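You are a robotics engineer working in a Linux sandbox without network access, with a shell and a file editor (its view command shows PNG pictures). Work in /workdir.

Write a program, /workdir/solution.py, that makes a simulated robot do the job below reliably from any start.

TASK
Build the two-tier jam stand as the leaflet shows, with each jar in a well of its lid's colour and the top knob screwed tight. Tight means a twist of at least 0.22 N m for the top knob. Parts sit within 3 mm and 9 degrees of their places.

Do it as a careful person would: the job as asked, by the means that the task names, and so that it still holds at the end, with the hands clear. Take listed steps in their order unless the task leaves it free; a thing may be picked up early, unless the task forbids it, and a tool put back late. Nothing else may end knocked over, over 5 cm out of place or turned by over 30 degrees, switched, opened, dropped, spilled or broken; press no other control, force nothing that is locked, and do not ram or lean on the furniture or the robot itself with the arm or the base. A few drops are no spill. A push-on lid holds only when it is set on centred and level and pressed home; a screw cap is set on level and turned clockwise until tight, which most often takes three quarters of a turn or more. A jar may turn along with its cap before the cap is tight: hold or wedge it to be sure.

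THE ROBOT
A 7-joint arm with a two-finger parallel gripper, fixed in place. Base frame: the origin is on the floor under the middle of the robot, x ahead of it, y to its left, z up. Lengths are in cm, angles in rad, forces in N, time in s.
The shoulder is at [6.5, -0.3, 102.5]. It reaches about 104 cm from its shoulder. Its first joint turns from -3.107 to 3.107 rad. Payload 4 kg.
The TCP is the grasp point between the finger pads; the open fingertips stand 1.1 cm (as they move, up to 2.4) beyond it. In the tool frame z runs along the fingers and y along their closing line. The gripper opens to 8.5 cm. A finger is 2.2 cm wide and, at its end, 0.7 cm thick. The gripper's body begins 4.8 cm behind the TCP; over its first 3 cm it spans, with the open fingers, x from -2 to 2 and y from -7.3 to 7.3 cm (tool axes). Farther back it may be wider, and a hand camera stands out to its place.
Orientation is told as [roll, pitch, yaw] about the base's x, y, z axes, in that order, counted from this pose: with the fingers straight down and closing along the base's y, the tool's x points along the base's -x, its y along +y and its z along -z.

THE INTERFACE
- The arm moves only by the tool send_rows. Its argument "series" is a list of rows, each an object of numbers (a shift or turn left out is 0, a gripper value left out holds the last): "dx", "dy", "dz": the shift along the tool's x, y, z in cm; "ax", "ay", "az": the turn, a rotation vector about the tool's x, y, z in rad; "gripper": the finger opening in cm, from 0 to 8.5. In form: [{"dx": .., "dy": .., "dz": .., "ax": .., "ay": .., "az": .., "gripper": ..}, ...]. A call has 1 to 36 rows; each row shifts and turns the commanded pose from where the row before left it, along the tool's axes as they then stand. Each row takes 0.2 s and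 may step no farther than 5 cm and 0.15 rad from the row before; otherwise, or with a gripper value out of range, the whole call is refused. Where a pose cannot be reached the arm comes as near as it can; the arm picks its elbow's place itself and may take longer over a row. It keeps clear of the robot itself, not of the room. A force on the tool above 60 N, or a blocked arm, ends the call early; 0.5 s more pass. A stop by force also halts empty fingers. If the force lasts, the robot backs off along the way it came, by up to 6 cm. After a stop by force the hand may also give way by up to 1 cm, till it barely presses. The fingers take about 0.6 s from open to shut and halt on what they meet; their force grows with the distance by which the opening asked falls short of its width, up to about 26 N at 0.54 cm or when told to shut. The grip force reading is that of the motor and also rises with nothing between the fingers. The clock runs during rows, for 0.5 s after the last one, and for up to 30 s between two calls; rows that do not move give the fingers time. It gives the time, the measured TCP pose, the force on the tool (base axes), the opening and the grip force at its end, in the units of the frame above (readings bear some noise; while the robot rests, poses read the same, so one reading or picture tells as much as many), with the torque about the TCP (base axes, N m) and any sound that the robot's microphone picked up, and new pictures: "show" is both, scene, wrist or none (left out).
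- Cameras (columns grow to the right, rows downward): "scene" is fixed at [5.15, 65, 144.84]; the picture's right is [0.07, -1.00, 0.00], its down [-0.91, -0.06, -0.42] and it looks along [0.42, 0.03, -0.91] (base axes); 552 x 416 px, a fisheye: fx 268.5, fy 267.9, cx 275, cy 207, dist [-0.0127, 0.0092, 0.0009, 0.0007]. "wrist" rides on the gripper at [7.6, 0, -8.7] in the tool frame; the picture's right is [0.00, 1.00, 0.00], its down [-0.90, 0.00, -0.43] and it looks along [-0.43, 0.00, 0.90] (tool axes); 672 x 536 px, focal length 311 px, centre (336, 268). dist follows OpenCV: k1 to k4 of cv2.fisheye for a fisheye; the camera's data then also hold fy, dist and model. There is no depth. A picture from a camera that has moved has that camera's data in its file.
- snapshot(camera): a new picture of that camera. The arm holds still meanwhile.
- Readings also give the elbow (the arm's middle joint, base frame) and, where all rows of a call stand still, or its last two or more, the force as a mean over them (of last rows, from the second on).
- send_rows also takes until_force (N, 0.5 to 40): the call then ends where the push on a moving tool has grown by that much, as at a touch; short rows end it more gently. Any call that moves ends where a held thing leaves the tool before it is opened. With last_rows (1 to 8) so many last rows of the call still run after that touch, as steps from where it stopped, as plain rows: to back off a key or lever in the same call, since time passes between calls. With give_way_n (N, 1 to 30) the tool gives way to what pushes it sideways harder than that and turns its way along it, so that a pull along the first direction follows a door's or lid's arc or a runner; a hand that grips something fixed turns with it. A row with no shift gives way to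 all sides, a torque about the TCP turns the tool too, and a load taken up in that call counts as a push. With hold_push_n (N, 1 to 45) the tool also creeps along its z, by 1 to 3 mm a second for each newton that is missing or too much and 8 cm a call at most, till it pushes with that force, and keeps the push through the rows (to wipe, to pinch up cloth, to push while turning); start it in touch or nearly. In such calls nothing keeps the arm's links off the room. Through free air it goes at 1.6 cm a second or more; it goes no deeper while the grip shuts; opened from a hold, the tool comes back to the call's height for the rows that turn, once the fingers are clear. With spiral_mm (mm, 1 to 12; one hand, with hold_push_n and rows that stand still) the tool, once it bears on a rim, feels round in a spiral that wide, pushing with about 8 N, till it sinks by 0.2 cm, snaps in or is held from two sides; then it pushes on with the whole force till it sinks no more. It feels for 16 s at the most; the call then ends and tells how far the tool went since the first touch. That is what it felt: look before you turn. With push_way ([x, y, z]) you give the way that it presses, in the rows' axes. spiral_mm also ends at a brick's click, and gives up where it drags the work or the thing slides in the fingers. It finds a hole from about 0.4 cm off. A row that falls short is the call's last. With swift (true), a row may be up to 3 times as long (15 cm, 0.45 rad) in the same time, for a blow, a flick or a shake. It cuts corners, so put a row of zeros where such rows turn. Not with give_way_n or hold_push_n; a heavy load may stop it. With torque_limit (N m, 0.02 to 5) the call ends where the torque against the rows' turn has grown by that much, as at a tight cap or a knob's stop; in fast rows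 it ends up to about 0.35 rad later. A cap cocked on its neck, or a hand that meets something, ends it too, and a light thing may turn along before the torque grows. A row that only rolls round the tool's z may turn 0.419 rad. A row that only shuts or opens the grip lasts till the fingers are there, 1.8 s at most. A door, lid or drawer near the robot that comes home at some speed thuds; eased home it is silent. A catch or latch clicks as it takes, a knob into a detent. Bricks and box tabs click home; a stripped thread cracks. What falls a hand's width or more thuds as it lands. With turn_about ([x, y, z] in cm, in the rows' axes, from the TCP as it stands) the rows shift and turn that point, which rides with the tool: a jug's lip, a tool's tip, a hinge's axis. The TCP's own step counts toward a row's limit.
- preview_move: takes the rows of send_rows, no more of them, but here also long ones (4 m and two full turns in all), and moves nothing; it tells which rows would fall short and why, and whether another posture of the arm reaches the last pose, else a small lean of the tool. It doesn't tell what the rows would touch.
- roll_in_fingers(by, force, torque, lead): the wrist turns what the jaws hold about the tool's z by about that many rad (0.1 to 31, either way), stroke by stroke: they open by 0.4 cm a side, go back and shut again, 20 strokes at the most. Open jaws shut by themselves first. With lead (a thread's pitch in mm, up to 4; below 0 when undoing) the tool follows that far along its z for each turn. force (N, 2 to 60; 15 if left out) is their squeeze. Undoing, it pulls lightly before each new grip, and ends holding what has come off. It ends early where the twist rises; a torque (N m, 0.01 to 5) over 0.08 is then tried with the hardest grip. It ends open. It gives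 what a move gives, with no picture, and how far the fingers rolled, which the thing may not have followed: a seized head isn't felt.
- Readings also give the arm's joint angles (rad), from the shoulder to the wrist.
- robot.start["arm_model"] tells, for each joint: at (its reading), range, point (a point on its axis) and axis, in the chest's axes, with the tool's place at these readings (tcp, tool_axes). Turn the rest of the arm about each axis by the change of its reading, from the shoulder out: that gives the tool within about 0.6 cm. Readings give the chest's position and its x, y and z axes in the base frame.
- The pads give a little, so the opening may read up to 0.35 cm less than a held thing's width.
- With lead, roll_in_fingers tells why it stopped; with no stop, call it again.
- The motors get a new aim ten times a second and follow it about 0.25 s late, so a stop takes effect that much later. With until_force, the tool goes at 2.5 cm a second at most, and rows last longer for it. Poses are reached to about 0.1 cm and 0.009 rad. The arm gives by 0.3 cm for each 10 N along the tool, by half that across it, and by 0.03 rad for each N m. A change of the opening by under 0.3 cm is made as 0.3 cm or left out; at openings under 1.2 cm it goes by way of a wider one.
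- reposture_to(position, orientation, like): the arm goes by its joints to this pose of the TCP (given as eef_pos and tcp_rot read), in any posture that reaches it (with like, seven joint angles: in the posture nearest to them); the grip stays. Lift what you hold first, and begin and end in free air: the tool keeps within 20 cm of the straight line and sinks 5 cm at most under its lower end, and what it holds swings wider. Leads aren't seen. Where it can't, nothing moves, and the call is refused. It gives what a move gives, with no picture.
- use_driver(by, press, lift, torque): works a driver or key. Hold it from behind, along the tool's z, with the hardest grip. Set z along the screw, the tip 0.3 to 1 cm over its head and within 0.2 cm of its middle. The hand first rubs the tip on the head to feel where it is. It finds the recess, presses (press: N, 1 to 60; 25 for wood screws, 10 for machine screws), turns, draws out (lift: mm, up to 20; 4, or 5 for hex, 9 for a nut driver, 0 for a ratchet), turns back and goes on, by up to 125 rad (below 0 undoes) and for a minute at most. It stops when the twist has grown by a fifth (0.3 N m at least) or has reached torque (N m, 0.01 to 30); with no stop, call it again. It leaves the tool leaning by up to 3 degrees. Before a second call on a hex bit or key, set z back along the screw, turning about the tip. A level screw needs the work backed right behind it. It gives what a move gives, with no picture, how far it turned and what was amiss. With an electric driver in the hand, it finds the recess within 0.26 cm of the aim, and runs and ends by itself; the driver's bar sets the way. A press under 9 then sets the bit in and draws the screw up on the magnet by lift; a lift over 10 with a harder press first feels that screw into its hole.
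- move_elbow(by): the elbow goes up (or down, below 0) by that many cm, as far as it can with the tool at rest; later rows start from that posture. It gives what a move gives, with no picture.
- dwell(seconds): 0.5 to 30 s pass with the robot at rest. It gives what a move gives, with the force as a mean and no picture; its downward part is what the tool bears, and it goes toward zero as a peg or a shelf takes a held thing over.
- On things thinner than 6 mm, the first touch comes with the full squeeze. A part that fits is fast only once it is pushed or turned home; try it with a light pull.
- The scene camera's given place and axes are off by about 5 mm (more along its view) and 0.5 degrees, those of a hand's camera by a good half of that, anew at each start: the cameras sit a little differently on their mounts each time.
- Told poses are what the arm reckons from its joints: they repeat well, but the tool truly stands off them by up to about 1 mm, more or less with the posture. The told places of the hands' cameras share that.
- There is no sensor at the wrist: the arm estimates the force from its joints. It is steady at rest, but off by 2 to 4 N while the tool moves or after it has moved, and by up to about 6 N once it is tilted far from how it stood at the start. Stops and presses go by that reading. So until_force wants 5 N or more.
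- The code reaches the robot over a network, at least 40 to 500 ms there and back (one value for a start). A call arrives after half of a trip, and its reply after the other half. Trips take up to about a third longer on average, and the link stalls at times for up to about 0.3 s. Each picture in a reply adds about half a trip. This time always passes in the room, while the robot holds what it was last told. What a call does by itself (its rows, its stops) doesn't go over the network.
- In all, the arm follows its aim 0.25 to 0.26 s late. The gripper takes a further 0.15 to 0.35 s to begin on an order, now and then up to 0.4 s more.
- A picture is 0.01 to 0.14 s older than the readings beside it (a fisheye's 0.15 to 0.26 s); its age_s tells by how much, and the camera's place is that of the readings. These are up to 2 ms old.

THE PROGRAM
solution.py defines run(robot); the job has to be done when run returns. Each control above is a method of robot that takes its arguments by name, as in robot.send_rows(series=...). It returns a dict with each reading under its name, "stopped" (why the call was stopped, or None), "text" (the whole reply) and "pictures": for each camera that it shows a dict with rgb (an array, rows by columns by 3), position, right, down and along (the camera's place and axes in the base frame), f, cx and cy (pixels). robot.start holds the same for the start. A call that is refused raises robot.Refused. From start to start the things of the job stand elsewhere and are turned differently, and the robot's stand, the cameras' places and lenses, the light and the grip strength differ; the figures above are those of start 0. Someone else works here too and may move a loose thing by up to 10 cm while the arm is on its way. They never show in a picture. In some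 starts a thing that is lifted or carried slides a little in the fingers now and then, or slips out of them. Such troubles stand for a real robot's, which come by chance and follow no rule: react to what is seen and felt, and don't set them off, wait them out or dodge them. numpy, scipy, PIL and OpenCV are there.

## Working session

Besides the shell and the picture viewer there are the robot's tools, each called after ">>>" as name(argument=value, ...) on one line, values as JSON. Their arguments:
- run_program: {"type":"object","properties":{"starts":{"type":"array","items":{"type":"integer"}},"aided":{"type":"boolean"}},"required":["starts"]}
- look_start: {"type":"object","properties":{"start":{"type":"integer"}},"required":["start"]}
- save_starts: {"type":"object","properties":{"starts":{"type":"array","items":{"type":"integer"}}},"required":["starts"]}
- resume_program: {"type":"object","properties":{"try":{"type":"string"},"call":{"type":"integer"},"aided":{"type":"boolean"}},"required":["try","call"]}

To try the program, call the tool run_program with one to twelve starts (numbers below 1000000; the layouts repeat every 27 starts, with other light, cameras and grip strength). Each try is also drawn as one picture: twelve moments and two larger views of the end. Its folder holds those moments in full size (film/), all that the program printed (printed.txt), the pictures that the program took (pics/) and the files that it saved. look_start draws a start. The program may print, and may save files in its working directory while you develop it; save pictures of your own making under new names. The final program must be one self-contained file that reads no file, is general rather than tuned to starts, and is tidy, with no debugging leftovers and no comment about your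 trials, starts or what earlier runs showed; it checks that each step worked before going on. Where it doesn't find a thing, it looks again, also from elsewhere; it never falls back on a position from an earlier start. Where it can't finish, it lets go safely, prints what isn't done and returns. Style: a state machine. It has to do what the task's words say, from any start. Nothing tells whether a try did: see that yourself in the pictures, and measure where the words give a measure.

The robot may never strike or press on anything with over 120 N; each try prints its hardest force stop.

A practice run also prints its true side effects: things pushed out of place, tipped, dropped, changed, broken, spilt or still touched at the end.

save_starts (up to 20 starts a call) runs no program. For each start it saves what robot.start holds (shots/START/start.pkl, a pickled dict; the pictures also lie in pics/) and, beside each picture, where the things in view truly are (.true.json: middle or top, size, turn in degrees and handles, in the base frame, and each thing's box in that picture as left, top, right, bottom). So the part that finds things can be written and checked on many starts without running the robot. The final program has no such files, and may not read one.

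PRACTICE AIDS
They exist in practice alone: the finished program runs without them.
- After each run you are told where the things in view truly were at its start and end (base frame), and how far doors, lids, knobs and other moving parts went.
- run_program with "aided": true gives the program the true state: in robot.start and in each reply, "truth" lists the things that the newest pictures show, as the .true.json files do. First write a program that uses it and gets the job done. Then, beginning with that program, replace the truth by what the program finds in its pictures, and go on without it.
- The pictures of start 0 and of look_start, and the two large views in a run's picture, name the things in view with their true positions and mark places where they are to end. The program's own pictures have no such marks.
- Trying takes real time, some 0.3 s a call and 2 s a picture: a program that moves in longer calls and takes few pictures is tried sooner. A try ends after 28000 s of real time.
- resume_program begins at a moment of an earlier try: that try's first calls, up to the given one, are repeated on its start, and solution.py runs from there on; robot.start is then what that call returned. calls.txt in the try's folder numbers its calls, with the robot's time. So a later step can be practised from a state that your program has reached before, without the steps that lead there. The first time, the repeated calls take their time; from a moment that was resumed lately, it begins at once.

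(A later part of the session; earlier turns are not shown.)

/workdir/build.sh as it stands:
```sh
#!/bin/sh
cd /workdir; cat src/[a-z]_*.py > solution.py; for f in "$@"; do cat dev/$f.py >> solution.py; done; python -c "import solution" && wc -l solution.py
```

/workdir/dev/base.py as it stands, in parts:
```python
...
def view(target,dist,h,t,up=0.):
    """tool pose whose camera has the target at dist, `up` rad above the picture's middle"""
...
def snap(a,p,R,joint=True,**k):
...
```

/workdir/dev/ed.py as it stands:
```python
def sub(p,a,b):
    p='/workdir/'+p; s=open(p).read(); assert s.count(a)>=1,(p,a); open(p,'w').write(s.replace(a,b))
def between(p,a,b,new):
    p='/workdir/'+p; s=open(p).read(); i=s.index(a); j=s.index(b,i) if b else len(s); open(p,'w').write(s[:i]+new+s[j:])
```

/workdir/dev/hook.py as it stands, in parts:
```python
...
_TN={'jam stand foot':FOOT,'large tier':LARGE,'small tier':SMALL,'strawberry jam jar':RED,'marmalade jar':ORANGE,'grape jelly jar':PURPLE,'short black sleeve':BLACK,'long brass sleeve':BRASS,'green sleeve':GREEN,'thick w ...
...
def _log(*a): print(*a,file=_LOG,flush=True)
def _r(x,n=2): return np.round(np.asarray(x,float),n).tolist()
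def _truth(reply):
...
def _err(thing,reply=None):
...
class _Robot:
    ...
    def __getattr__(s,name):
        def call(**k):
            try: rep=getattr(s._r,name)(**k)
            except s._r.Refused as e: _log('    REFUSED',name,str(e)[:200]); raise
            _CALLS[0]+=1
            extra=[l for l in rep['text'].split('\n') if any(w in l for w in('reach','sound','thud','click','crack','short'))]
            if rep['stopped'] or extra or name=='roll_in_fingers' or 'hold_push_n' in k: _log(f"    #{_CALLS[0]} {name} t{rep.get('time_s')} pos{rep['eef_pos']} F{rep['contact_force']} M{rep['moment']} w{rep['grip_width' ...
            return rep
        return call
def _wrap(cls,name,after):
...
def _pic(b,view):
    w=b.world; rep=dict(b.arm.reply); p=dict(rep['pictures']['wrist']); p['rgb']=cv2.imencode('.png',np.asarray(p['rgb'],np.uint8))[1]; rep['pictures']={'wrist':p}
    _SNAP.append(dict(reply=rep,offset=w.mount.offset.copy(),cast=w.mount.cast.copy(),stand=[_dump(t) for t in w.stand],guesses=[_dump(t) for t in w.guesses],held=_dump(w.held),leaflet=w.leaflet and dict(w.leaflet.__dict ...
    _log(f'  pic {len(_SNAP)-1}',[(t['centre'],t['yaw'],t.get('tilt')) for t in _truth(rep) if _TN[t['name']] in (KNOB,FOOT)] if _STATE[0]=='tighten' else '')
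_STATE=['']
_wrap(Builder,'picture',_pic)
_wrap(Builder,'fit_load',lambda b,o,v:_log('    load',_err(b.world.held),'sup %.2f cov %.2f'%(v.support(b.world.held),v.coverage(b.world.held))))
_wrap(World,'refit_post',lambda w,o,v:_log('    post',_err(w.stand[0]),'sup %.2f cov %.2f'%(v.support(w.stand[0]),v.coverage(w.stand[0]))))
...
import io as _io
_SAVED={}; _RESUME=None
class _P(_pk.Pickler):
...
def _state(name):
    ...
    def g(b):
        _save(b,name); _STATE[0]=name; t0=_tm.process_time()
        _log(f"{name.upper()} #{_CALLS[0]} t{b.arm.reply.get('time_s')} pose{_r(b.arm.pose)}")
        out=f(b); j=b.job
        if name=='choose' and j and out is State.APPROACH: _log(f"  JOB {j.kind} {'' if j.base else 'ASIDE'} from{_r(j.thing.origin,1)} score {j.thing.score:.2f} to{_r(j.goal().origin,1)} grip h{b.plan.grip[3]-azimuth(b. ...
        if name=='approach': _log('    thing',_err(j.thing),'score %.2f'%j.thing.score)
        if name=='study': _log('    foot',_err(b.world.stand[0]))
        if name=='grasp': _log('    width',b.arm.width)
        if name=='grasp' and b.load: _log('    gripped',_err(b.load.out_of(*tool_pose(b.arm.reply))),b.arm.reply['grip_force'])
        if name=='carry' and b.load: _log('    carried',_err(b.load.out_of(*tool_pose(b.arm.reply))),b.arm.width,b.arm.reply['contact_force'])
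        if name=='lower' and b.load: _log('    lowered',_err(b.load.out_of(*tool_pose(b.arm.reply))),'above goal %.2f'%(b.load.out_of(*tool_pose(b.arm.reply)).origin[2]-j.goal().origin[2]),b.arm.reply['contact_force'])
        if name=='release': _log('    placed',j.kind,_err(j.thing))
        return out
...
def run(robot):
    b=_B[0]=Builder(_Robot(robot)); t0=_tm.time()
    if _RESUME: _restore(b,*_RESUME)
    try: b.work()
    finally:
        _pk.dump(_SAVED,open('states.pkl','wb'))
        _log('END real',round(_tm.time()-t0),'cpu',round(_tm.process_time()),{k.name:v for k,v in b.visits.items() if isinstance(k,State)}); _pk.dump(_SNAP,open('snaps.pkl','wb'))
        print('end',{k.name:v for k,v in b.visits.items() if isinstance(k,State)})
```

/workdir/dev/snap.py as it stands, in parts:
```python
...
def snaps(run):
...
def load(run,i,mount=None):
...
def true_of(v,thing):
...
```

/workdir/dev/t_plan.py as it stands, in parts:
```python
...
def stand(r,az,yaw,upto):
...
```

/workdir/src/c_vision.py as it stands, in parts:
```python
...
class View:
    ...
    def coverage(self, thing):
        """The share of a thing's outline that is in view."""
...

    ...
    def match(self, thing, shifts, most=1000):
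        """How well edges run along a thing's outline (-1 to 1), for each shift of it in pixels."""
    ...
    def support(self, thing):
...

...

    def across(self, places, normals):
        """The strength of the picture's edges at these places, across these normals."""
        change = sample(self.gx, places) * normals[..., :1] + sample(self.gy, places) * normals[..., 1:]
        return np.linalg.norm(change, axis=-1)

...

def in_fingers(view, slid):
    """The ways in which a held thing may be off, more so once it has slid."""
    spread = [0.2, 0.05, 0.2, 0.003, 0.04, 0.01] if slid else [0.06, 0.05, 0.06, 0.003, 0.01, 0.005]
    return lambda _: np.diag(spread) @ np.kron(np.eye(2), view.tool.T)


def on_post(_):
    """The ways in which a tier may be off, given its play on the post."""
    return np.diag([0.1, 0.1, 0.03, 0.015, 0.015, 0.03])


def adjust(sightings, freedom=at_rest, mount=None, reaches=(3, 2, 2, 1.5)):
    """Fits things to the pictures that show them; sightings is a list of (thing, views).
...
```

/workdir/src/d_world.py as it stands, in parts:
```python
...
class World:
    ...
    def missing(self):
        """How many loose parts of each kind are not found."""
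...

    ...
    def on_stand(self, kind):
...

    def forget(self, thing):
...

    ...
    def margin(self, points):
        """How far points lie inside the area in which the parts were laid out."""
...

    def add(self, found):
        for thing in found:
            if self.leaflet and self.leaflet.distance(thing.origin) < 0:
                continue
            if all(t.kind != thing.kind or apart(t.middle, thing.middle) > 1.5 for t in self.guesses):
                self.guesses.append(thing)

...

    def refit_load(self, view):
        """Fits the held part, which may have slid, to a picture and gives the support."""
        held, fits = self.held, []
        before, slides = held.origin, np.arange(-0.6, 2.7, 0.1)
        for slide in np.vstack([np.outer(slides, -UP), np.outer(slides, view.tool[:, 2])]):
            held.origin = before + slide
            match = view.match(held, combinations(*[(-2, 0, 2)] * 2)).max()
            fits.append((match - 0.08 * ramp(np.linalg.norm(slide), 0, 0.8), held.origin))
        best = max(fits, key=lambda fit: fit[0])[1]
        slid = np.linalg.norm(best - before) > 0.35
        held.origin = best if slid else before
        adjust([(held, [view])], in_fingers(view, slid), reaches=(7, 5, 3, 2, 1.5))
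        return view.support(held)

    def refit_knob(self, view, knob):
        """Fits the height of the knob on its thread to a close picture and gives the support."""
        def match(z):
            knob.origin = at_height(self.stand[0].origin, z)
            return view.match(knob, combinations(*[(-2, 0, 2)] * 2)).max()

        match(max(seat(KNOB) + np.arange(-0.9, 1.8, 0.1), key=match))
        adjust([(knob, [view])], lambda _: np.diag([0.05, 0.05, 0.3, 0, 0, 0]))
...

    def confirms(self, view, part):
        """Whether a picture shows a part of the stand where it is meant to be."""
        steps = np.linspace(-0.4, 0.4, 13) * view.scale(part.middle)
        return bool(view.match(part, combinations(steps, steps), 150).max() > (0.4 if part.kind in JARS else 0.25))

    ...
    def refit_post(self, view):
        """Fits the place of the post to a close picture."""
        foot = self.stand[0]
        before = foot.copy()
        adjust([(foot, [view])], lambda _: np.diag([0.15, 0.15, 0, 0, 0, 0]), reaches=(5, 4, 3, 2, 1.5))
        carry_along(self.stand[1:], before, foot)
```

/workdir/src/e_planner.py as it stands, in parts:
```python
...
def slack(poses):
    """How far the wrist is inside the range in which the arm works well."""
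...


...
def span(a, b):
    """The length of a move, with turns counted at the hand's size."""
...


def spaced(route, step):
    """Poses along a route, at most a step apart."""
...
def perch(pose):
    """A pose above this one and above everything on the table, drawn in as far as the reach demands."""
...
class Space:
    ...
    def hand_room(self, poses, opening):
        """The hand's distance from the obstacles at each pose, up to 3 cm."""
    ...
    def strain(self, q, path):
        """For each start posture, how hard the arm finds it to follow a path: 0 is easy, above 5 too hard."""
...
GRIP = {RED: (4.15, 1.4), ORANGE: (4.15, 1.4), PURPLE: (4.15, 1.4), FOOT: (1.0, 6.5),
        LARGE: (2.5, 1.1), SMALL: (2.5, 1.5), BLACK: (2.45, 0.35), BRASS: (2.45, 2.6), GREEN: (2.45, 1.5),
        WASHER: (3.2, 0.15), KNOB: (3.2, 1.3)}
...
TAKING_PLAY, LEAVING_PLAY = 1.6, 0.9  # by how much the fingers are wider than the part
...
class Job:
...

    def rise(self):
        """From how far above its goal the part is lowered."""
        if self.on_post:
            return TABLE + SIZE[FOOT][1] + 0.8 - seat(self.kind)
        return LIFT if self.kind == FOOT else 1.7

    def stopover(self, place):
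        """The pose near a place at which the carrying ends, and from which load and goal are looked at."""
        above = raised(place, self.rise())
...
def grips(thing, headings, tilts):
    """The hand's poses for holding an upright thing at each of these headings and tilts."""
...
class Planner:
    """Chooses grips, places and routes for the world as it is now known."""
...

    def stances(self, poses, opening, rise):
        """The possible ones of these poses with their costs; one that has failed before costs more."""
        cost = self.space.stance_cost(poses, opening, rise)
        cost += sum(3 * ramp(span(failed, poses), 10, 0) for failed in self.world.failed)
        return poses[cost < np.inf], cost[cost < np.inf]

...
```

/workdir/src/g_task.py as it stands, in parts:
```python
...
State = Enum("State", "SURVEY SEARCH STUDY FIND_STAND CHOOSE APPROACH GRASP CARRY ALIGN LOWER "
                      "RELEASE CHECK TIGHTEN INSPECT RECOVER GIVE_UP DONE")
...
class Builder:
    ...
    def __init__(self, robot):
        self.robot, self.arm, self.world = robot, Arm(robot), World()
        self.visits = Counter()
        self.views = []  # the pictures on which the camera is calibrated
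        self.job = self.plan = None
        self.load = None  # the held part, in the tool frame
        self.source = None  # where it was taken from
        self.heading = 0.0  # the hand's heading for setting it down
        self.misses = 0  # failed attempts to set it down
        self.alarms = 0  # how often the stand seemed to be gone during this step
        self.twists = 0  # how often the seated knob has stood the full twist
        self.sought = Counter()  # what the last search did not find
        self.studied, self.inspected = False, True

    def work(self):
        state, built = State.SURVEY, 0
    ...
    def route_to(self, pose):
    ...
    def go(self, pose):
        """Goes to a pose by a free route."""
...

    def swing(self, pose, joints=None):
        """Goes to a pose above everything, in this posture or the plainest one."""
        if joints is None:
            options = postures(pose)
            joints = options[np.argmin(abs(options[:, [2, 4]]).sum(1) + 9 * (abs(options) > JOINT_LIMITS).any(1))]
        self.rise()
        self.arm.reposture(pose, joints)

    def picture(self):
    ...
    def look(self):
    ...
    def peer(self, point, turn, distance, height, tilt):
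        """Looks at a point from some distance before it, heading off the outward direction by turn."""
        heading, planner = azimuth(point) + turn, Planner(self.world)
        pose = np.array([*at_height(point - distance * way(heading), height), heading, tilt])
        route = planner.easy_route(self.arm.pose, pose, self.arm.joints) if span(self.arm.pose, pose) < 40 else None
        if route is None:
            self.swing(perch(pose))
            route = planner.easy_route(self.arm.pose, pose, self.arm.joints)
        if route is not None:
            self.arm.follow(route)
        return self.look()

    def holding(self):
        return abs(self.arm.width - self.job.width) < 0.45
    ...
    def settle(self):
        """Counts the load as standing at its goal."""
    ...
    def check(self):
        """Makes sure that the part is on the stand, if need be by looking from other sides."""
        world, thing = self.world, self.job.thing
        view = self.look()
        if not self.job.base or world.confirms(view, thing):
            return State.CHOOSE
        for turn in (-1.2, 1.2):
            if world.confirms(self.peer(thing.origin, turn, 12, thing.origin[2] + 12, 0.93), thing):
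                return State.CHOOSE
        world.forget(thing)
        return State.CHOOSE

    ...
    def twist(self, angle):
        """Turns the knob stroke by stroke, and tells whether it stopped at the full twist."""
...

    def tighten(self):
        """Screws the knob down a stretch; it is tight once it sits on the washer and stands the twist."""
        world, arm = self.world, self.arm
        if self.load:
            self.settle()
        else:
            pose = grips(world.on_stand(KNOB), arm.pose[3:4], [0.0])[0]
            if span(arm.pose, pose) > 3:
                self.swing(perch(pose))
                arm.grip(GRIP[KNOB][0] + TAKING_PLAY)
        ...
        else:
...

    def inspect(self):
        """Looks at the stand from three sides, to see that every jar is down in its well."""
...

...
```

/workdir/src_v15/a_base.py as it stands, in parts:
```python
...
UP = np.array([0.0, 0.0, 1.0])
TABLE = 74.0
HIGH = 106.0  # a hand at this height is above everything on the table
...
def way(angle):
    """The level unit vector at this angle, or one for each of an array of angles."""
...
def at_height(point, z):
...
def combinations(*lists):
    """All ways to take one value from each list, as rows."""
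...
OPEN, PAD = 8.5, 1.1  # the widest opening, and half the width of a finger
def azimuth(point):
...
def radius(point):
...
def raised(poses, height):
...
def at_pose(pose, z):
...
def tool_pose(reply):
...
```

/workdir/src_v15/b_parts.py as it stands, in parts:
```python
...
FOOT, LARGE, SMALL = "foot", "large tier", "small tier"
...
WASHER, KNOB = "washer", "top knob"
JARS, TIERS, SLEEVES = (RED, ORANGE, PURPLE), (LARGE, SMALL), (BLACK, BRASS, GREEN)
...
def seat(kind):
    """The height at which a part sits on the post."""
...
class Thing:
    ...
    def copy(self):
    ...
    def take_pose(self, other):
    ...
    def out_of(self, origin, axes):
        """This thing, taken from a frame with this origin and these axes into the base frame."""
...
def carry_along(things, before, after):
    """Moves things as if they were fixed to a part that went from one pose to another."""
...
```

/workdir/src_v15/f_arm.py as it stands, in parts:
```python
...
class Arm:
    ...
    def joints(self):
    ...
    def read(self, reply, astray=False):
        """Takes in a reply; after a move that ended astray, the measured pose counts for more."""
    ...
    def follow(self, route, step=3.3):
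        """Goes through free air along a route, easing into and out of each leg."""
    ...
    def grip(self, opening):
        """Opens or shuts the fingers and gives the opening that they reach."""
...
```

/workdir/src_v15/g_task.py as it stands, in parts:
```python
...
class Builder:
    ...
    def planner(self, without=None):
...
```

```bash
cd /workdir && python - <<'EOF'
exec(open('/workdir/dev/ed.py').read())
P='src/e_planner.py'
sub(P,'''    def stances(self, poses, opening, rise):''','''    def easy_route(self, start, end, opening, joints):
        """A route for the empty hand to a roomy pose that the arm can follow from this posture, or None."""
        if slack(end) < 0.5 or self.space.hand_room(end[None], opening)[0] < 1.5:
            return None
        route = self.route(start, end, opening)
        return route if route is not None and self.space.strain(joints[None], spaced(route, 1.5))[0] < 5 else None

    def stances(self, poses, opening, rise):''')
open('/workdir/src/b_parts.py','a').write('''

def shift_along(things, before, after):
    """Shifts things by as much as a part went from one pose to another."""
    for thing in things:
        thing.origin = thing.origin + after.origin - before.origin
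''')
W='src/d_world.py'
sub(W,'''    def add(self, found):''','''    def lookouts(self, count):
        """Spots all over the area of the parts, others for each count."""
        steps = np.arange(-100, 100, 20.0) + 7.5 * count % 20
        spots = combinations(steps, steps, [TABLE])
        return list(spots[(self.margin(spots) > -8) & (radius(spots) > 25)])

    def add(self, found):''')
sub(W,'''        carry_along(self.stand[1:], before, foot)''','''        shift_along(self.stand[1:], before, foot)''')
G='src/g_task.py'
between(G,'''    def rise(self):''','''    def swing(self''','''    def rise(self):
        """Goes up until the hand is above everything."""
        start, end = self.arm.pose, perch(self.arm.pose)
        if start[2] < HIGH - 0.5:
            route = self.route_to(end)
            self.arm.follow([at_pose(start, end[2]), end] if route is None else route)

''')
between(G,'''        heading, planner = azimuth(point) + turn''','''        return self.look()

    def holding''','''        arm, heading, planner = self.arm, azimuth(point) + turn, Planner(self.world)
        pose = np.array([*at_height(point - distance * way(heading), height), heading, tilt])
        route = planner.easy_route(arm.pose, pose, arm.width, arm.joints) if span(arm.pose, pose) < 45 else None
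        if route is None:
            self.swing(perch(pose))
            route = planner.easy_route(arm.pose, pose, arm.width, arm.joints)
        if route is not None:
            arm.follow(route)
''')
sub(G,'''        if not self.job.base or world.confirms(view, thing):''','''        if not self.job.base or thing.kind == KNOB or world.confirms(view, thing):''')
between(G,'''    def tighten(self):''','''    def inspect(self):''','''    def knob_is_there(self):
        knob = self.world.on_stand(KNOB)
        if self.world.refit_knob(self.picture(), knob) < 0.25:
            self.world.forget(knob)
        return knob in self.world.stand

    def tighten(self):
        """Screws the knob down a stretch; it is tight once it sits on the washer and stands the twist."""
        world, arm = self.world, self.arm
        if self.load:
            self.settle()
        else:
            pose = grips(world.on_stand(KNOB), arm.pose[3:4], [0.0])[0]
            if span(arm.pose, pose) > 3:
                self.swing(perch(pose))
                arm.grip(GRIP[KNOB][0] + TAKING_PLAY)
                self.go(raised(pose, 2.5))
                if not self.knob_is_there():
                    return State.CHOOSE
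            arm.follow([pose], 1.0)
        resists = self.twist(14.0)
        seated = self.knob_is_there() and world.on_stand(KNOB).origin[2] < seat(KNOB) + 0.35
        self.twists = self.twists + 1 if resists and seated else 0
        if resists and not seated and world.on_stand(KNOB):
            self.twist(-6.0)
        return State.CHOOSE

''')
sub(G,'''        self.sought = Counter()
        return State.SEARCH''','''        self.sought = Counter()
        self.rise()
        arm.grip(OPEN)
        return State.SEARCH''')
H='dev/hook.py'
sub(H,'''_wrap(Builder,'fit_load',lambda b,o,v:_log('    load',_err(b.world.held),'sup %.2f cov %.2f'%(v.support(b.world.held),v.coverage(b.world.held))))''',
'''_wrap(World,'refit_load',lambda w,o,v:_log('    load',_err(w.held),'sup %.2f cov %.2f'%(o,v.coverage(w.held)),'slid %.2f'%np.linalg.norm(_B[0].load.out_of(v.tcp,v.tool).origin-w.held.origin)))
_wrap(World,'refit_knob',lambda w,o,v,k:_log('    knob z %.2f sup %.2f'%(k.origin[2],o)))
_wrap(World,'confirms',lambda w,o,v,t:_log('    confirms',o,t.kind,_err(t),'sup %.2f cov %.2f'%(v.support(t),v.coverage(t))))
_wrap(World,'find_stand',lambda w,o,v:_log('    find_stand',o,_err(w.stand[0])))
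_wrap(World,'check_jars',lambda w,o,v:_log('    jars',[round(float(t.score),2) for t in w.stand if t.kind in JARS],'loose',[(t.kind,_r(t.origin),round(float(t.score),2)) for t in w.guesses if t.origin[2]>75]))
def _odd(rep): return [(_TN[t['name']],t['centre'],t.get('tilt')) for t in _truth(rep) if (t.get('tilt') or 0)>6]''')
sub(H,'''[(t['centre'],t['yaw'],t.get('tilt')) for t in _truth(rep) if _TN[t['name']] in (KNOB,FOOT)] if _STATE[0]=='tighten' else '')''','''*(['ODD',_odd(rep)] if _odd(rep) else []))''')
sub(H,"rep['text'][:400].replace('\\n',' | ') if name=='roll_in_fingers' or 'hold_push_n' in k else ''","rep['text'][rep['text'].find('chest axes')+60:][:400].replace('\\n',' | ') if name=='roll_in_fingers' or 'hold_push_n' in k else ''")
sub(H,'''        if name=='release': _log('    placed',j.kind,_err(j.thing))''','''        if name=='search': _log('    missing',dict(b.world.missing()))
        _ALL[name]+=1''')
sub(H,"_SAVED={}; _RESUME=None","_SAVED={}; _RESUME=None; _ALL=Counter()")
sub(H,"{k.name:v for k,v in b.visits.items() if isinstance(k,State)}); _pk.dump","dict(_ALL)); _pk.dump")
sub(H,"print('end',{k.name:v for k,v in b.visits.items() if isinstance(k,State)})","print('end',{k:v for k,v in _ALL.items() if k in('search','study','grasp','lower','recover','tighten','inspect','find_stand')})")
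sub(H,"        _log(f\"{name.upper()} #","        if name=='recover' and b.load: _log('    truth of load',_err(b.load.out_of(*tool_pose(b.arm.reply))),'load at',_r(b.load.out_of(*tool_pose(b.arm.reply)).origin,1))\n        _log(f\"{name.upper()} #")
EOF
cat > dev/t_slide.py <<'EOF'
exec(open('/workdir/dev/snap.py').read().split("if __name__")[0])
from collections import defaultdict
H=defaultdict(list)
for run in ['015_start%d'%i for i in range(6)]:
    S=snaps(run); last=None
    for i,d in enumerate(S[:100]):
        if d['state']=='align' and last!='align':
            w,v=load(run,i); t=w.held; o=t.copy(); t0=time.time(); sup=w.refit_load(v); base=t.copy(); tr=true_of(v,t)
            r=['%.2f'%np.linalg.norm(base.origin-o.origin)+('(%.2f)'%np.linalg.norm(t.middle-tr['centre']) if tr else '')]
            for dz in (.3,.5,1,1.6):
                t.take_pose(o); t.origin[2]+=dz; w.refit_load(v); r.append('%.2f'%np.linalg.norm(t.origin-base.origin))
            H[t.kind].append(' '.join(r))
        last=d['state']
for k,v in H.items(): print(k,' | '.join(v))
EOF
python dev/t_slide.py; python dev/t_sim.py 2 7 20 2>&1 | cut -c1-900
```

```text
brass sleeve 0.02 0.24 0.46 0.11 0.11 | 0.08 0.22 0.37 0.23 0.21 | 0.09 0.24 0.42 0.17 0.15
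black sleeve 0.08(0.12) 0.22 0.36 0.23 0.23 | 0.09(0.11) 0.23 0.40 0.19 0.12 | 0.07(0.14) 0.24 0.38 0.27 0.27 | 0.06(0.18) 0.23 0.39 0.16 0.16 | 0.06(0.04) 0.23 0.38 0.20 0.20 | 0.06(0.10) 0.20 0.35 0.14 0.13
large tier 0.06(0.13) 0.07 0.01 0.01 0.01 | 0.07(0.05) 0.13 0.02 0.02 0.02 | 0.09(0.12) 0.08 0.01 0.01 0.01 | 0.07(0.07) 0.07 0.02 0.02 0.02 | 0.03(0.10) 0.16 0.01 0.01 0.01
red jar 0.12(0.06) 0.08 0.06 0.06 0.06 | 0.07(0.10) 0.18 0.38 0.06 0.06 | 0.05(0.11) 0.17 0.16 0.16 0.16 | 0.08(0.19) 0.08 0.03 0.03 0.03 | 0.09(0.18) 0.08 0.39 0.06 0.06 | 0.10(0.20) 0.26 0.03 0.03 0.03 | 0.05(0.15) 0.20 0.04 0.03 0.03 | 0.08(0.14) 0.13 0.35 0.34 0.34 | 0.04(0.12) 0.24 0.16 0.33 0.16 | 0.13(0.21) 0.08 0.35 0.05 0.05 | 0.06(0.11) 0.18 0.23 0.08 0.08 | 0.10(0.12) 0.09 0.34 0.03 0.03 | 0.09(0.09) 0.10 0.11 0.10 0.10
orange jar 0.06(0.09) 0.18 0.40 0.06 0.06 | 0.06(0.09) 0.16 0.21 0.21 0.21 | 0.06(0.11) 0.15 0.17 0.17 0.17 | 0.06(0.10) 0.15 0.27 0.19 0.40 | 0.10(0.13) 0.19 0.06 0.06 0.06 | 0.11(0.21) 0.09 0.05 0.05 0.05 | 0.06(0.11) 0.24 0.44 0.34 0.62 | 0.11(0.19) 0.14 0.32 0.10 0.10 | 1.73(0.16) 0.00 0.00 0.01 1.80 | 0.04(0.05) 0.22 0.18 0.18 0.18 | 0.80(0.07) 0.00 0.00 0.00 0.00
small tier 0.06(0.06) 0.16 0.05 0.05 0.05 | 0.08(0.15) 0.09 0.01 0.01 0.01 | 0.06(0.10) 0.20 0.01 0.01 0.01
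purple jar 0.09(0.21) 0.09 0.04 0.04 0.03 | 0.02(0.11) 0.11 0.11 0.18 0.18 | 0.06(0.08) 0.18 0.26 0.06 0.40 | 0.04(0.05) 0.17 0.22 0.22 0.22 | 0.12(0.22) 0.09 0.05 0.05 0.05 | 0.11(0.17) 0.10 0.05 0.05 0.05 | 0.10(0.23) 0.09 0.05 0.10 0.03 | 0.06(0.12) 0.27 0.49 0.03 0.03 | 0.10(0.12) 0.09 0.03 0.03 0.03 | 0.08(0.09) 0.17 0.39 0.31 0.11 | 0.04(0.05) 0.20 0.20 0.20 0.20 | 0.04(0.07) 0.21 0.18 0.18 0.18
green sleeve 0.05 0.23 0.42 0.15 0.10 | 0.07 0.18 0.05 0.05 0.05 | 0.05 0.26 0.47 0.27 0.06
washer 0.03 0.24 0.03 0.03 0.03 | 0.05 0.26 0.03 0.03 0.03
top knob 0.07 0.22 0.06 0.04 0.04 | 0.04 0.19 0.36 0.05 0.05 | 0.07 0.23 0.41 0.12 0.08
2 foot r 66 missing {}
   *pur(r49 h0.5 t0.00 0s) *red(r51 h-0.3 t0.30 0s) *foo(r66 h-0.2 t0.93 1s) bla(r63 h-0.8 t0.93 1s) lar(r89 h0.7 t1.05 1s) red(r65 h0.0 t0.15 0s) ora(r43 h-0.5 t0.30 0s) ora(r47 h0.0 t0.00 0s) red(r35 h0.0 t0.00 0s) red(r34 h0.0 t0.00 0s) ora(r43 h-0.0 t0.15 0s) ora(r65 h0.0 t0.30 0s) red(r46 h0.3 t0.00 0s) bra(r53 h-0.0 t0.60 0s) sma(r58 h-0.3 t0.60 0s) pur(r45 h0.0 t0.15 0s) pur(r43 h0.3 t0.15 0s) pur(r53 h0.3 t0.00 0s) pur(r52 h0.0 t0.30 0s) gre(r56 h-0.5 t0.75 1s) was(r57 h0.0 t0.30 0s) top(r33 h0.0 t0.00 0s) 7
7 foot r 72 missing {}
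   *bra(r60 h0.0 t0.30 0s) *red(r58 h-0.3 t0.15 0s) *pur(r53 h0.0 t0.30 0s) *foo(r72 h0.3 t0.93 1s) bla(r58 h-0.5 t0.93 1s) lar(r79 h-0.2 t1.05 1s) ora(r55 h0.0 t0.15 0s) red(r56 h0.8 t0.15 0s) ora(r72 h-0.3 t0.45 1s) red(r56 h0.0 t0.00 0s) red(r61 h0.0 t0.30 0s) ora(r62 h0.0 t0.30 0s) red(r71 h0.3 t0.30 0s) ora(r92 h0.0 t0.75 3s) bra(r50 h-0.5 t0.60 0s) sma(r88 h0.0 t0.75 0s) pur(r49 h0.3 t0.15 0s) pur(r65 h-0.3 t0.15 0s) pur(r71 h-0.3 t0.30 0s) pur(r67 h0.0 t0.30 0s) gre(r63 h-0.3 t0.60 0s) was(r67 h0.0 t0.30 0s) top(r57 h0.0 t0.00 0s) 11
20 foot r 54 missing {}
   *bra(r59 h0.0 t0.30 0s) *red(r66 h0.0 t0.15 0s) *gre(r50 h0.0 t0.30 0s) bla(r56 h-0.8 t0.93 1s) lar(r59 h-0.6 t0.93 1s) red(r42 h0.5 t0.00 0s) ora(r44 h-0.3 t0.00 0s) ora(r70 h0.3 t0.30 0s) red(r51 h-1.1 t0.15 0s) red(r62 h0.0 t0.30 0s) ora(r49 h0.0 t0.30 0s) ora(r63 h0.0 t0.30 0s) red(r59 h-0.5 t0.15 0s) bra(r55 h-0.3 t0.60 0s) sma(r66 h0.3 t0.45 0s) pur(r36 h-0.5 t0.00 0s) pur(r71 h-0.5 t0.30 1s) pur(r55 h-0.3 t0.00 0s) pur(r72 h0.3 t0.30 3s) gre(r50 h-0.5 t0.60 0s) was(r66 h0.0 t0.30 0s) top(r40 h0.0 t0.00 0s) 10
```

```bash
cd /workdir && python - <<'EOF'
exec(open('/workdir/dev/ed.py').read())
W='src/d_world.py'
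between(W,'    def refit_load(self, view):','    def confirms(self','''    def refit_load(self, view):
        """Fits the held part to a picture; it may have slid, most likely straight down."""
        held, before, fits = self.held, self.held.copy(), []
        for direction, handicap in ((-UP, 0.0), (view.tool[:, 2], 0.1)):
            held.take_pose(before)
            if abs(view.scan(held, direction, -0.6, 2.7)) < 0.25:
                held.take_pose(before)
                direction = None
            adjust([(held, [view])], in_fingers(view, direction), reaches=(6, 4, 3, 2, 1.5))
            fits.append((view.support(held) - handicap, held.copy()))
        held.take_pose(max(fits, key=lambda fit: fit[0])[1])
        return view.support(held)

    def refit_knob(self, view, knob):
        """Fits the height of the knob on its thread to a close picture and gives the support."""
        knob.origin = at_height(self.stand[0].origin, seat(KNOB))
        view.scan(knob, UP, -0.9, 1.8)
        adjust([(knob, [view])], lambda _: np.diag([0.05, 0.05, 0.3, 0, 0, 0]))
        return view.support(knob)

''')
V='src/c_vision.py'
between(V,'def in_fingers(view, slid):','def on_post(_):','''def in_fingers(view, slide=None):
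    """The ways in which a held thing may be off, if it has slid in this direction or not at all."""
    ways = np.diag([0.06, 0.05, 0.06, 0.003, 0.01, 0.005]) @ np.kron(np.eye(2), view.tool.T)
    if slide is not None:
        ways[[0, 2], :3] = 0.06 * np.cross(view.tool[:, 1], slide), 0.3 * slide
    return lambda _: ways


''')
sub(V,'''    def across(self, places, normals):''','''    def scan(self, thing, direction, least, most):
        """Shifts a thing in a direction to where its outline matches best, and tells by how much."""
        start, steps, scores = thing.origin, np.arange(least, most, 0.1), []
        for step in steps:
            thing.origin = start + step * direction
            scores.append(self.match(thing, combinations((-2, -1, 0, 1, 2), (-0.5, 0.5))).max())
        best = steps[np.argmax(scores)]
        thing.origin = start + best * direction
        return best

    def across(self, places, normals):''')
EOF
python dev/t_slide.py
```

```text
brass sleeve 0.02 0.24 0.05 0.05 0.05 | 0.27 0.02 0.17 0.00 0.00 | 0.09 0.24 0.14 0.14 0.14
black sleeve 0.08(0.12) 0.22 0.19 0.19 0.19 | 0.09(0.11) 0.23 0.14 0.14 0.14 | 0.07(0.14) 0.24 0.22 0.22 0.22 | 0.06(0.18) 0.23 0.11 0.11 0.11 | 0.06(0.04) 0.14 0.14 0.14 0.14 | 0.06(0.10) 0.20 0.11 0.11 0.11
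large tier 0.06(0.13) 0.07 0.01 0.01 0.01 | 0.07(0.05) 0.14 0.02 0.02 0.02 | 0.09(0.12) 0.08 0.01 0.01 0.01 | 0.07(0.07) 0.08 0.02 0.02 0.02 | 0.03(0.10) 0.00 0.00 0.00 0.00
red jar 0.12(0.06) 0.03 0.03 0.03 0.03 | 0.07(0.10) 0.18 0.07 0.07 0.07 | 0.05(0.10) 0.05 0.05 0.05 0.05 | 0.08(0.19) 0.02 0.02 0.02 0.02 | 0.09(0.18) 0.08 0.03 0.03 0.03 | 0.10(0.20) 0.03 0.03 0.03 0.03 | 0.05(0.15) 0.04 0.04 0.04 0.04 | 0.08(0.14) 0.05 0.05 0.05 0.05 | 0.04(0.12) 0.24 0.04 0.04 0.04 | 0.13(0.21) 0.08 0.05 0.05 0.05 | 0.06(0.11) 0.18 0.06 0.06 0.06 | 0.10(0.12) 0.08 0.03 0.03 0.03 | 0.09(0.09) 0.03 0.03 0.03 0.03
orange jar 0.06(0.09) 0.18 0.07 0.07 0.07 | 0.06(0.09) 0.05 0.05 0.05 0.05 | 0.06(0.11) 0.14 0.06 0.06 0.06 | 0.06(0.10) 0.05 0.05 0.05 0.05 | 0.10(0.13) 0.05 0.05 0.05 0.05 | 0.11(0.21) 0.09 0.03 0.03 0.03 | 0.06(0.11) 0.02 0.02 0.02 0.02 | 0.11(0.19) 0.14 0.06 0.06 0.06 | 1.74(0.15) 0.00 0.00 0.00 1.72 | 0.04(0.05) 0.01 0.01 0.01 0.01 | 0.81(0.06) 0.00 0.00 0.00 0.00
small tier 0.06(0.07) 0.16 0.04 0.04 0.04 | 0.08(0.15) 0.09 0.01 0.01 0.01 | 0.06(0.10) 0.00 0.00 0.00 0.00
purple jar 0.09(0.21) 0.09 0.03 0.03 0.03 | 0.03(0.10) 0.07 0.07 0.07 0.07 | 0.06(0.09) 0.03 0.03 0.03 0.03 | 0.04(0.05) 0.05 0.05 0.05 0.05 | 0.12(0.22) 0.03 0.03 0.03 0.03 | 0.11(0.17) 0.02 0.02 0.02 0.02 | 0.10(0.23) 0.09 0.03 0.03 0.03 | 0.06(0.12) 0.03 0.03 0.03 0.03 | 0.10(0.12) 0.02 0.02 0.02 0.02 | 0.08(0.09) 0.06 0.06 0.06 0.06 | 0.04(0.05) 0.04 0.04 0.04 0.04 | 0.04(0.07) 0.03 0.03 0.03 0.03
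green sleeve 0.16 0.11 0.30 0.00 0.00 | 0.07 0.01 0.01 0.01 0.01 | 0.05 0.27 0.06 0.06 0.06
washer 0.03 0.05 0.05 0.05 0.05 | 0.04 0.04 0.04 0.04 0.04
top knob 0.07 0.22 0.11 0.11 0.11 | 0.04 0.19 0.05 0.05 0.05 | 0.07 0.02 0.02 0.02 0.02
```

```bash
cd /workdir && ./build.sh hook && python -m pyflakes solution.py 2>&1 | head; grep -n "_RESUME=" dev/hook.py; grep -n "def scan\|def refit_load\|def knob_is_there\|def easy_route\|def lookouts" src/*.py; ls runs | tail -3
```

```text
2186 solution.py
python3.13: No module named pyflakes
53:_SAVED={}; _RESUME=None; _ALL=Counter()
src/c_vision.py:148:    def scan(self, thing, direction, least, most):
src/d_world.py:110:    def lookouts(self, count):
src/d_world.py:201:    def refit_load(self, view):
src/e_planner.py:314:    def easy_route(self, start, end, opening, joints):
src/g_task.py:353:    def knob_is_there(self):
015_start3
015_start4
015_start5
```

>>> run_program(starts=[2,3,4,5], aided=true)

```text
start 2: the program ran to its end; ended at 1509 s after 545 calls; force stops 0; side effects: none; picture: runs/016_start2/film.png
truly, at the start (base frame, cm): jam stand foot middle [64.9, 28.3, 84.3], turned 14.0 degrees; large tier middle [64.4, 65.9, 75.4], turned 89.0 degrees; small tier middle [63.9, 3.4, 75.4], turned -106.0 degrees; strawberry jam jar middle [38.5, -9.2, 76.1], turned 71.0 degrees; marmalade jar middle [69.4, -11.0, 76.1], turned 52.0 degrees; strawberry jam jar middle [48.3, 27.7, 76.1], turned -1.0 degrees; marmalade jar middle [48.9, 4.1, 76.1], turned 81.0 degrees; strawberry jam jar middle [44.9, -23.7, 76.1], turned 135.0 degrees; marmalade jar middle [43.1, 21.1, 76.1], turned 37.0 degrees; strawberry jam jar middle [41.0, 3.1, 76.1], turned -24.0 degrees; marmalade jar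 middle [40.8, 31.7, 76.1], turned -15.0 degrees; grape jelly jar middle [50.2, 21.3, 76.1], turned 175.0 degrees; grape jelly jar middle [47.9, -9.4, 76.1], turned -159.0 degrees; grape jelly jar middle [49.6, 11.7, 76.1], turned -172.0 degrees; grape jelly jar middle [52.8, -21.8, 76.1], turned -131.0 degrees; short black sleeve middle [46.7, 48.2, 75.0], turned -150.0 degrees
truly, at the end (base frame, cm): large tier middle [62.2, 26.9, 79.4], turned 115.0 degrees; small tier middle [62.2, 27.0, 87.4], turned -65.0 degrees; marmalade jar middle [59.3, 18.8, 80.8], turned 80.0 degrees; strawberry jam jar middle [70.0, 30.7, 80.8], turned -9.0 degrees; marmalade jar middle [54.1, 29.8, 80.8], turned 108.0 degrees; strawberry jam jar middle [54.4, 23.3, 80.8], turned 147.0 degrees; marmalade jar middle [70.4, 24.0, 80.8], turned 56.0 degrees; strawberry jam jar middle [65.9, 19.1, 80.8], turned -15.0 degrees; grape jelly jar middle [64.2, 22.5, 88.8], turned 143.0 degrees; grape jelly jar middle [60.1, 31.5, 88.8], turned -86.0 degrees; grape jelly jar middle [66.7, 29.1, 88.8], turned -162.0 degrees; grape jelly jar middle [57.6, 24.9, 88.8], turned -80.0 degrees; green sleeve middle [62.2, 27.0, 90.5], turned -42.0 degrees; thick washer middle [62.2, 27.0, 92.6], turned -3.0 degrees; top knob middle [62.2, 27.0, 94.8], turned -150.0 degrees; jam stand leaflet middle [88.6, 17.5, 87.3], turned -94.0 degrees
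The stand is built, with each jar in its well and the knob tight.
end {'study': 2, 'grasp': 22, 'lower': 24, 'inspect': 3, 'tighten': 4}

start 3: the program ran to its end; ended at 1893 s after 785 calls; force stops 0; side effects: none; picture: runs/016_start3/film.png
truly, at the start (base frame, cm): jam stand foot middle [49.3, 49.9, 84.3], turned -48.0 degrees; large tier middle [18.5, 71.4, 75.4], turned -40.0 degrees; small tier middle [57.6, 32.7, 75.4], turned -38.0 degrees; strawberry jam jar middle [74.1, 2.7, 76.1], turned -72.0 degrees; marmalade jar middle [77.8, 22.2, 76.1], turned 160.0 degrees; strawberry jam jar middle [31.4, 39.9, 76.1], turned -113.0 degrees; marmalade jar middle [44.9, 11.4, 76.1], turned -100.0 degrees; strawberry jam jar middle [51.2, 20.2, 76.1], turned 34.0 degrees; marmalade jar middle [37.6, 21.6, 76.1], turned -100.0 degrees; strawberry jam jar middle [65.9, -4.3, 76.1], turned 42.0 degrees; marmalade jar middle [62.0, 13.0, 76.1], turned -103.0 degrees; grape jelly jar middle [13.3, 48.8, 76.1], turned 60.0 degrees; grape jelly jar middle [57.1, 6.9, 76.1], turned -22.0 degrees; grape jelly jar middle [44.9, 24.9, 76.1], turned 78.0 degrees; grape jelly jar middle [41.5, 40.4, 76.1], turned 124.0 degrees; short black sleeve middle [23.2, 48.4, 75.0], turned -23.0 degrees
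truly, at the end (base frame, cm): jam stand foot middle [32.9, 56.0, 84.3], turned -26.0 degrees; large tier middle [32.9, 56.0, 79.4], turned -25.0 degrees; small tier middle [32.9, 56.0, 87.4], turned -26.0 degrees; strawberry jam jar middle [40.8, 52.3, 80.8], turned -24.0 degrees; marmalade jar middle [24.7, 53.0, 80.8], turned -145.0 degrees; marmalade jar middle [41.1, 59.0, 80.8], turned -11.0 degrees; strawberry jam jar middle [25.0, 59.6, 80.8], turned 89.0 degrees; marmalade jar middle [29.9, 64.1, 80.8], turned -63.0 degrees; strawberry jam jar middle [29.2, 48.2, 80.8], turned 138.0 degrees; marmalade jar middle [35.8, 47.8, 80.8], turned -59.0 degrees; grape jelly jar middle [28.4, 58.2, 88.8], turned 81.0 degrees; grape jelly jar middle [30.7, 51.5, 88.8], turned 31.0 degrees; grape jelly jar middle [37.3, 53.7, 88.8], turned 136.0 degrees; grape jelly jar middle [35.1, 60.4, 88.8], turned 110.0 degrees; green sleeve middle [32.9, 56.0, 90.5], turned 66.0 degrees; thick washer middle [32.9, 56.1, 92.6], turned 161.0 degrees
SEARCH: a pose was out of reach
SEARCH: a pose was out of reach
SEARCH: a pose was out of reach
CARRY: stopped in row 14: the held thing left the tool; the commanded pose is now the measured one
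The top knob has slipped out of the fingers.
SEARCH: a pose was out of reach
Not done: not on the stand: 1 x top knob; the knob is not tight
end {'study': 3, 'grasp': 23, 'lower': 30, 'inspect': 3, 'tighten': 1, 'search': 2, 'recover': 5}

start 4: the program ran to its end; ended at 1477 s after 594 calls; force stops 0; side effects: js knob on the floor; picture: runs/016_start4/film.png
truly, at the start (base frame, cm): jam stand foot middle [46.1, 53.1, 84.3], turned -130.0 degrees; large tier middle [22.9, 68.2, 75.4], turned -57.0 degrees; small tier middle [64.0, 35.4, 75.4], turned -39.0 degrees; strawberry jam jar middle [59.5, 1.2, 76.1], turned -7.0 degrees; marmalade jar middle [70.8, 18.1, 76.1], turned 174.0 degrees; strawberry jam jar middle [39.1, 42.5, 76.1], turned -47.0 degrees; marmalade jar middle [49.2, 26.8, 76.1], turned 65.0 degrees; strawberry jam jar middle [52.6, 42.6, 76.1], turned 49.0 degrees; marmalade jar middle [41.2, 20.6, 76.1], turned -115.0 degrees; strawberry jam jar middle [54.9, 20.0, 76.1], turned -13.0 degrees; marmalade jar middle [80.2, 18.3, 76.1], turned -130.0 degrees; grape jelly jar middle [34.3, 37.4, 76.1], turned -57.0 degrees; grape jelly jar middle [57.9, 9.4, 76.1], turned -47.0 degrees; grape jelly jar middle [42.1, 30.0, 76.1], turned 164.0 degrees; grape jelly jar middle [74.7, 26.1, 76.1], turned -98.0 degrees; short black sleeve middle [11.1, 53.7, 75.0], turned 3.0 degrees
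truly, at the end (base frame, cm): 
CARRY: stopped in row 5: the held thing left the tool; the commanded pose is now the measured one
The orange jar has slipped out of the fingers.
CARRY: stopped in row 6: the held thing left the tool; the commanded pose is now the measured one
The top knob has slipped out of the fingers.
SEARCH: a pose was out of reach
SEARCH: a pose was out of reach
SEARCH: a pose was out of reach
SEARCH: a pose was out of reach
Not done: not on the stand: 1 x top knob; the knob is not tight
end {'study': 2, 'grasp': 22, 'lower': 20, 'recover': 6, 'search': 3, 'inspect': 2}

start 5: the program ran to its end; ended at 1726 s after 603 calls; force stops 0; side effects: none; picture: runs/016_start5/film.png
truly, at the start (base frame, cm): jam stand foot middle [51.0, 30.5, 84.3], turned -54.0 degrees; large tier middle [38.9, 54.7, 75.4], turned -45.0 degrees; small tier middle [81.8, 16.0, 75.4], turned -46.0 degrees; strawberry jam jar middle [65.3, -8.1, 76.1], turned -60.0 degrees; marmalade jar middle [59.9, -13.9, 76.1], turned 147.0 degrees; strawberry jam jar middle [74.4, -1.3, 76.1], turned 30.0 degrees; marmalade jar middle [45.0, 8.4, 76.1], turned 124.0 degrees; strawberry jam jar middle [30.5, 20.5, 76.1], turned -103.0 degrees; marmalade jar middle [54.6, 12.3, 76.1], turned 64.0 degrees; strawberry jam jar middle [49.1, 0.0, 76.1], turned 31.0 degrees; marmalade jar middle [74.2, 26.5, 76.1], turned 26.0 degrees; grape jelly jar middle [59.6, 19.9, 76.1], turned 89.0 degrees; grape jelly jar middle [85.1, 1.3, 76.1], turned -75.0 degrees; grape jelly jar middle [69.9, -19.8, 76.1], turned 39.0 degrees; grape jelly jar middle [63.8, 37.1, 76.1], turned 104.0 degrees; short black sleeve middle [20.8, 44.4, 75.0], turned 120.0 degrees
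truly, at the end (base frame, cm): large tier middle [51.0, 30.3, 79.4], turned -52.0 degrees; small tier middle [51.0, 30.3, 87.4], turned -52.0 degrees; strawberry jam jar middle [44.1, 25.0, 80.8], turned -47.0 degrees; marmalade jar middle [42.3, 31.4, 80.8], turned -156.0 degrees; strawberry jam jar middle [45.6, 37.1, 80.8], turned 80.0 degrees; marmalade jar middle [52.0, 38.9, 80.8], turned 168.0 degrees; strawberry jam jar middle [57.8, 35.7, 80.8], turned -114.0 degrees; grape jelly jar middle [54.2, 26.3, 88.8], turned 73.0 degrees; grape jelly jar middle [48.0, 34.2, 88.8], turned -45.0 degrees; grape jelly jar middle [47.1, 27.1, 88.8], turned 93.0 degrees; grape jelly jar middle [54.9, 33.3, 88.8], turned 115.0 degrees; green sleeve middle [51.0, 30.2, 90.5], turned 65.0 degrees; thick washer middle [51.0, 30.2, 92.6], turned -32.0 degrees; top knob middle [51.0, 30.3, 94.9], turned -135.0 degrees
SEARCH: a pose was out of reach
SEARCH: a pose was out of reach
SEARCH: a pose was out of reach
Not done: not on the stand: 1 x top knob; the knob is not tight
end {'study': 1, 'grasp': 21, 'lower': 21, 'inspect': 3, 'tighten': 4, 'recover': 3, 'search': 3}
```

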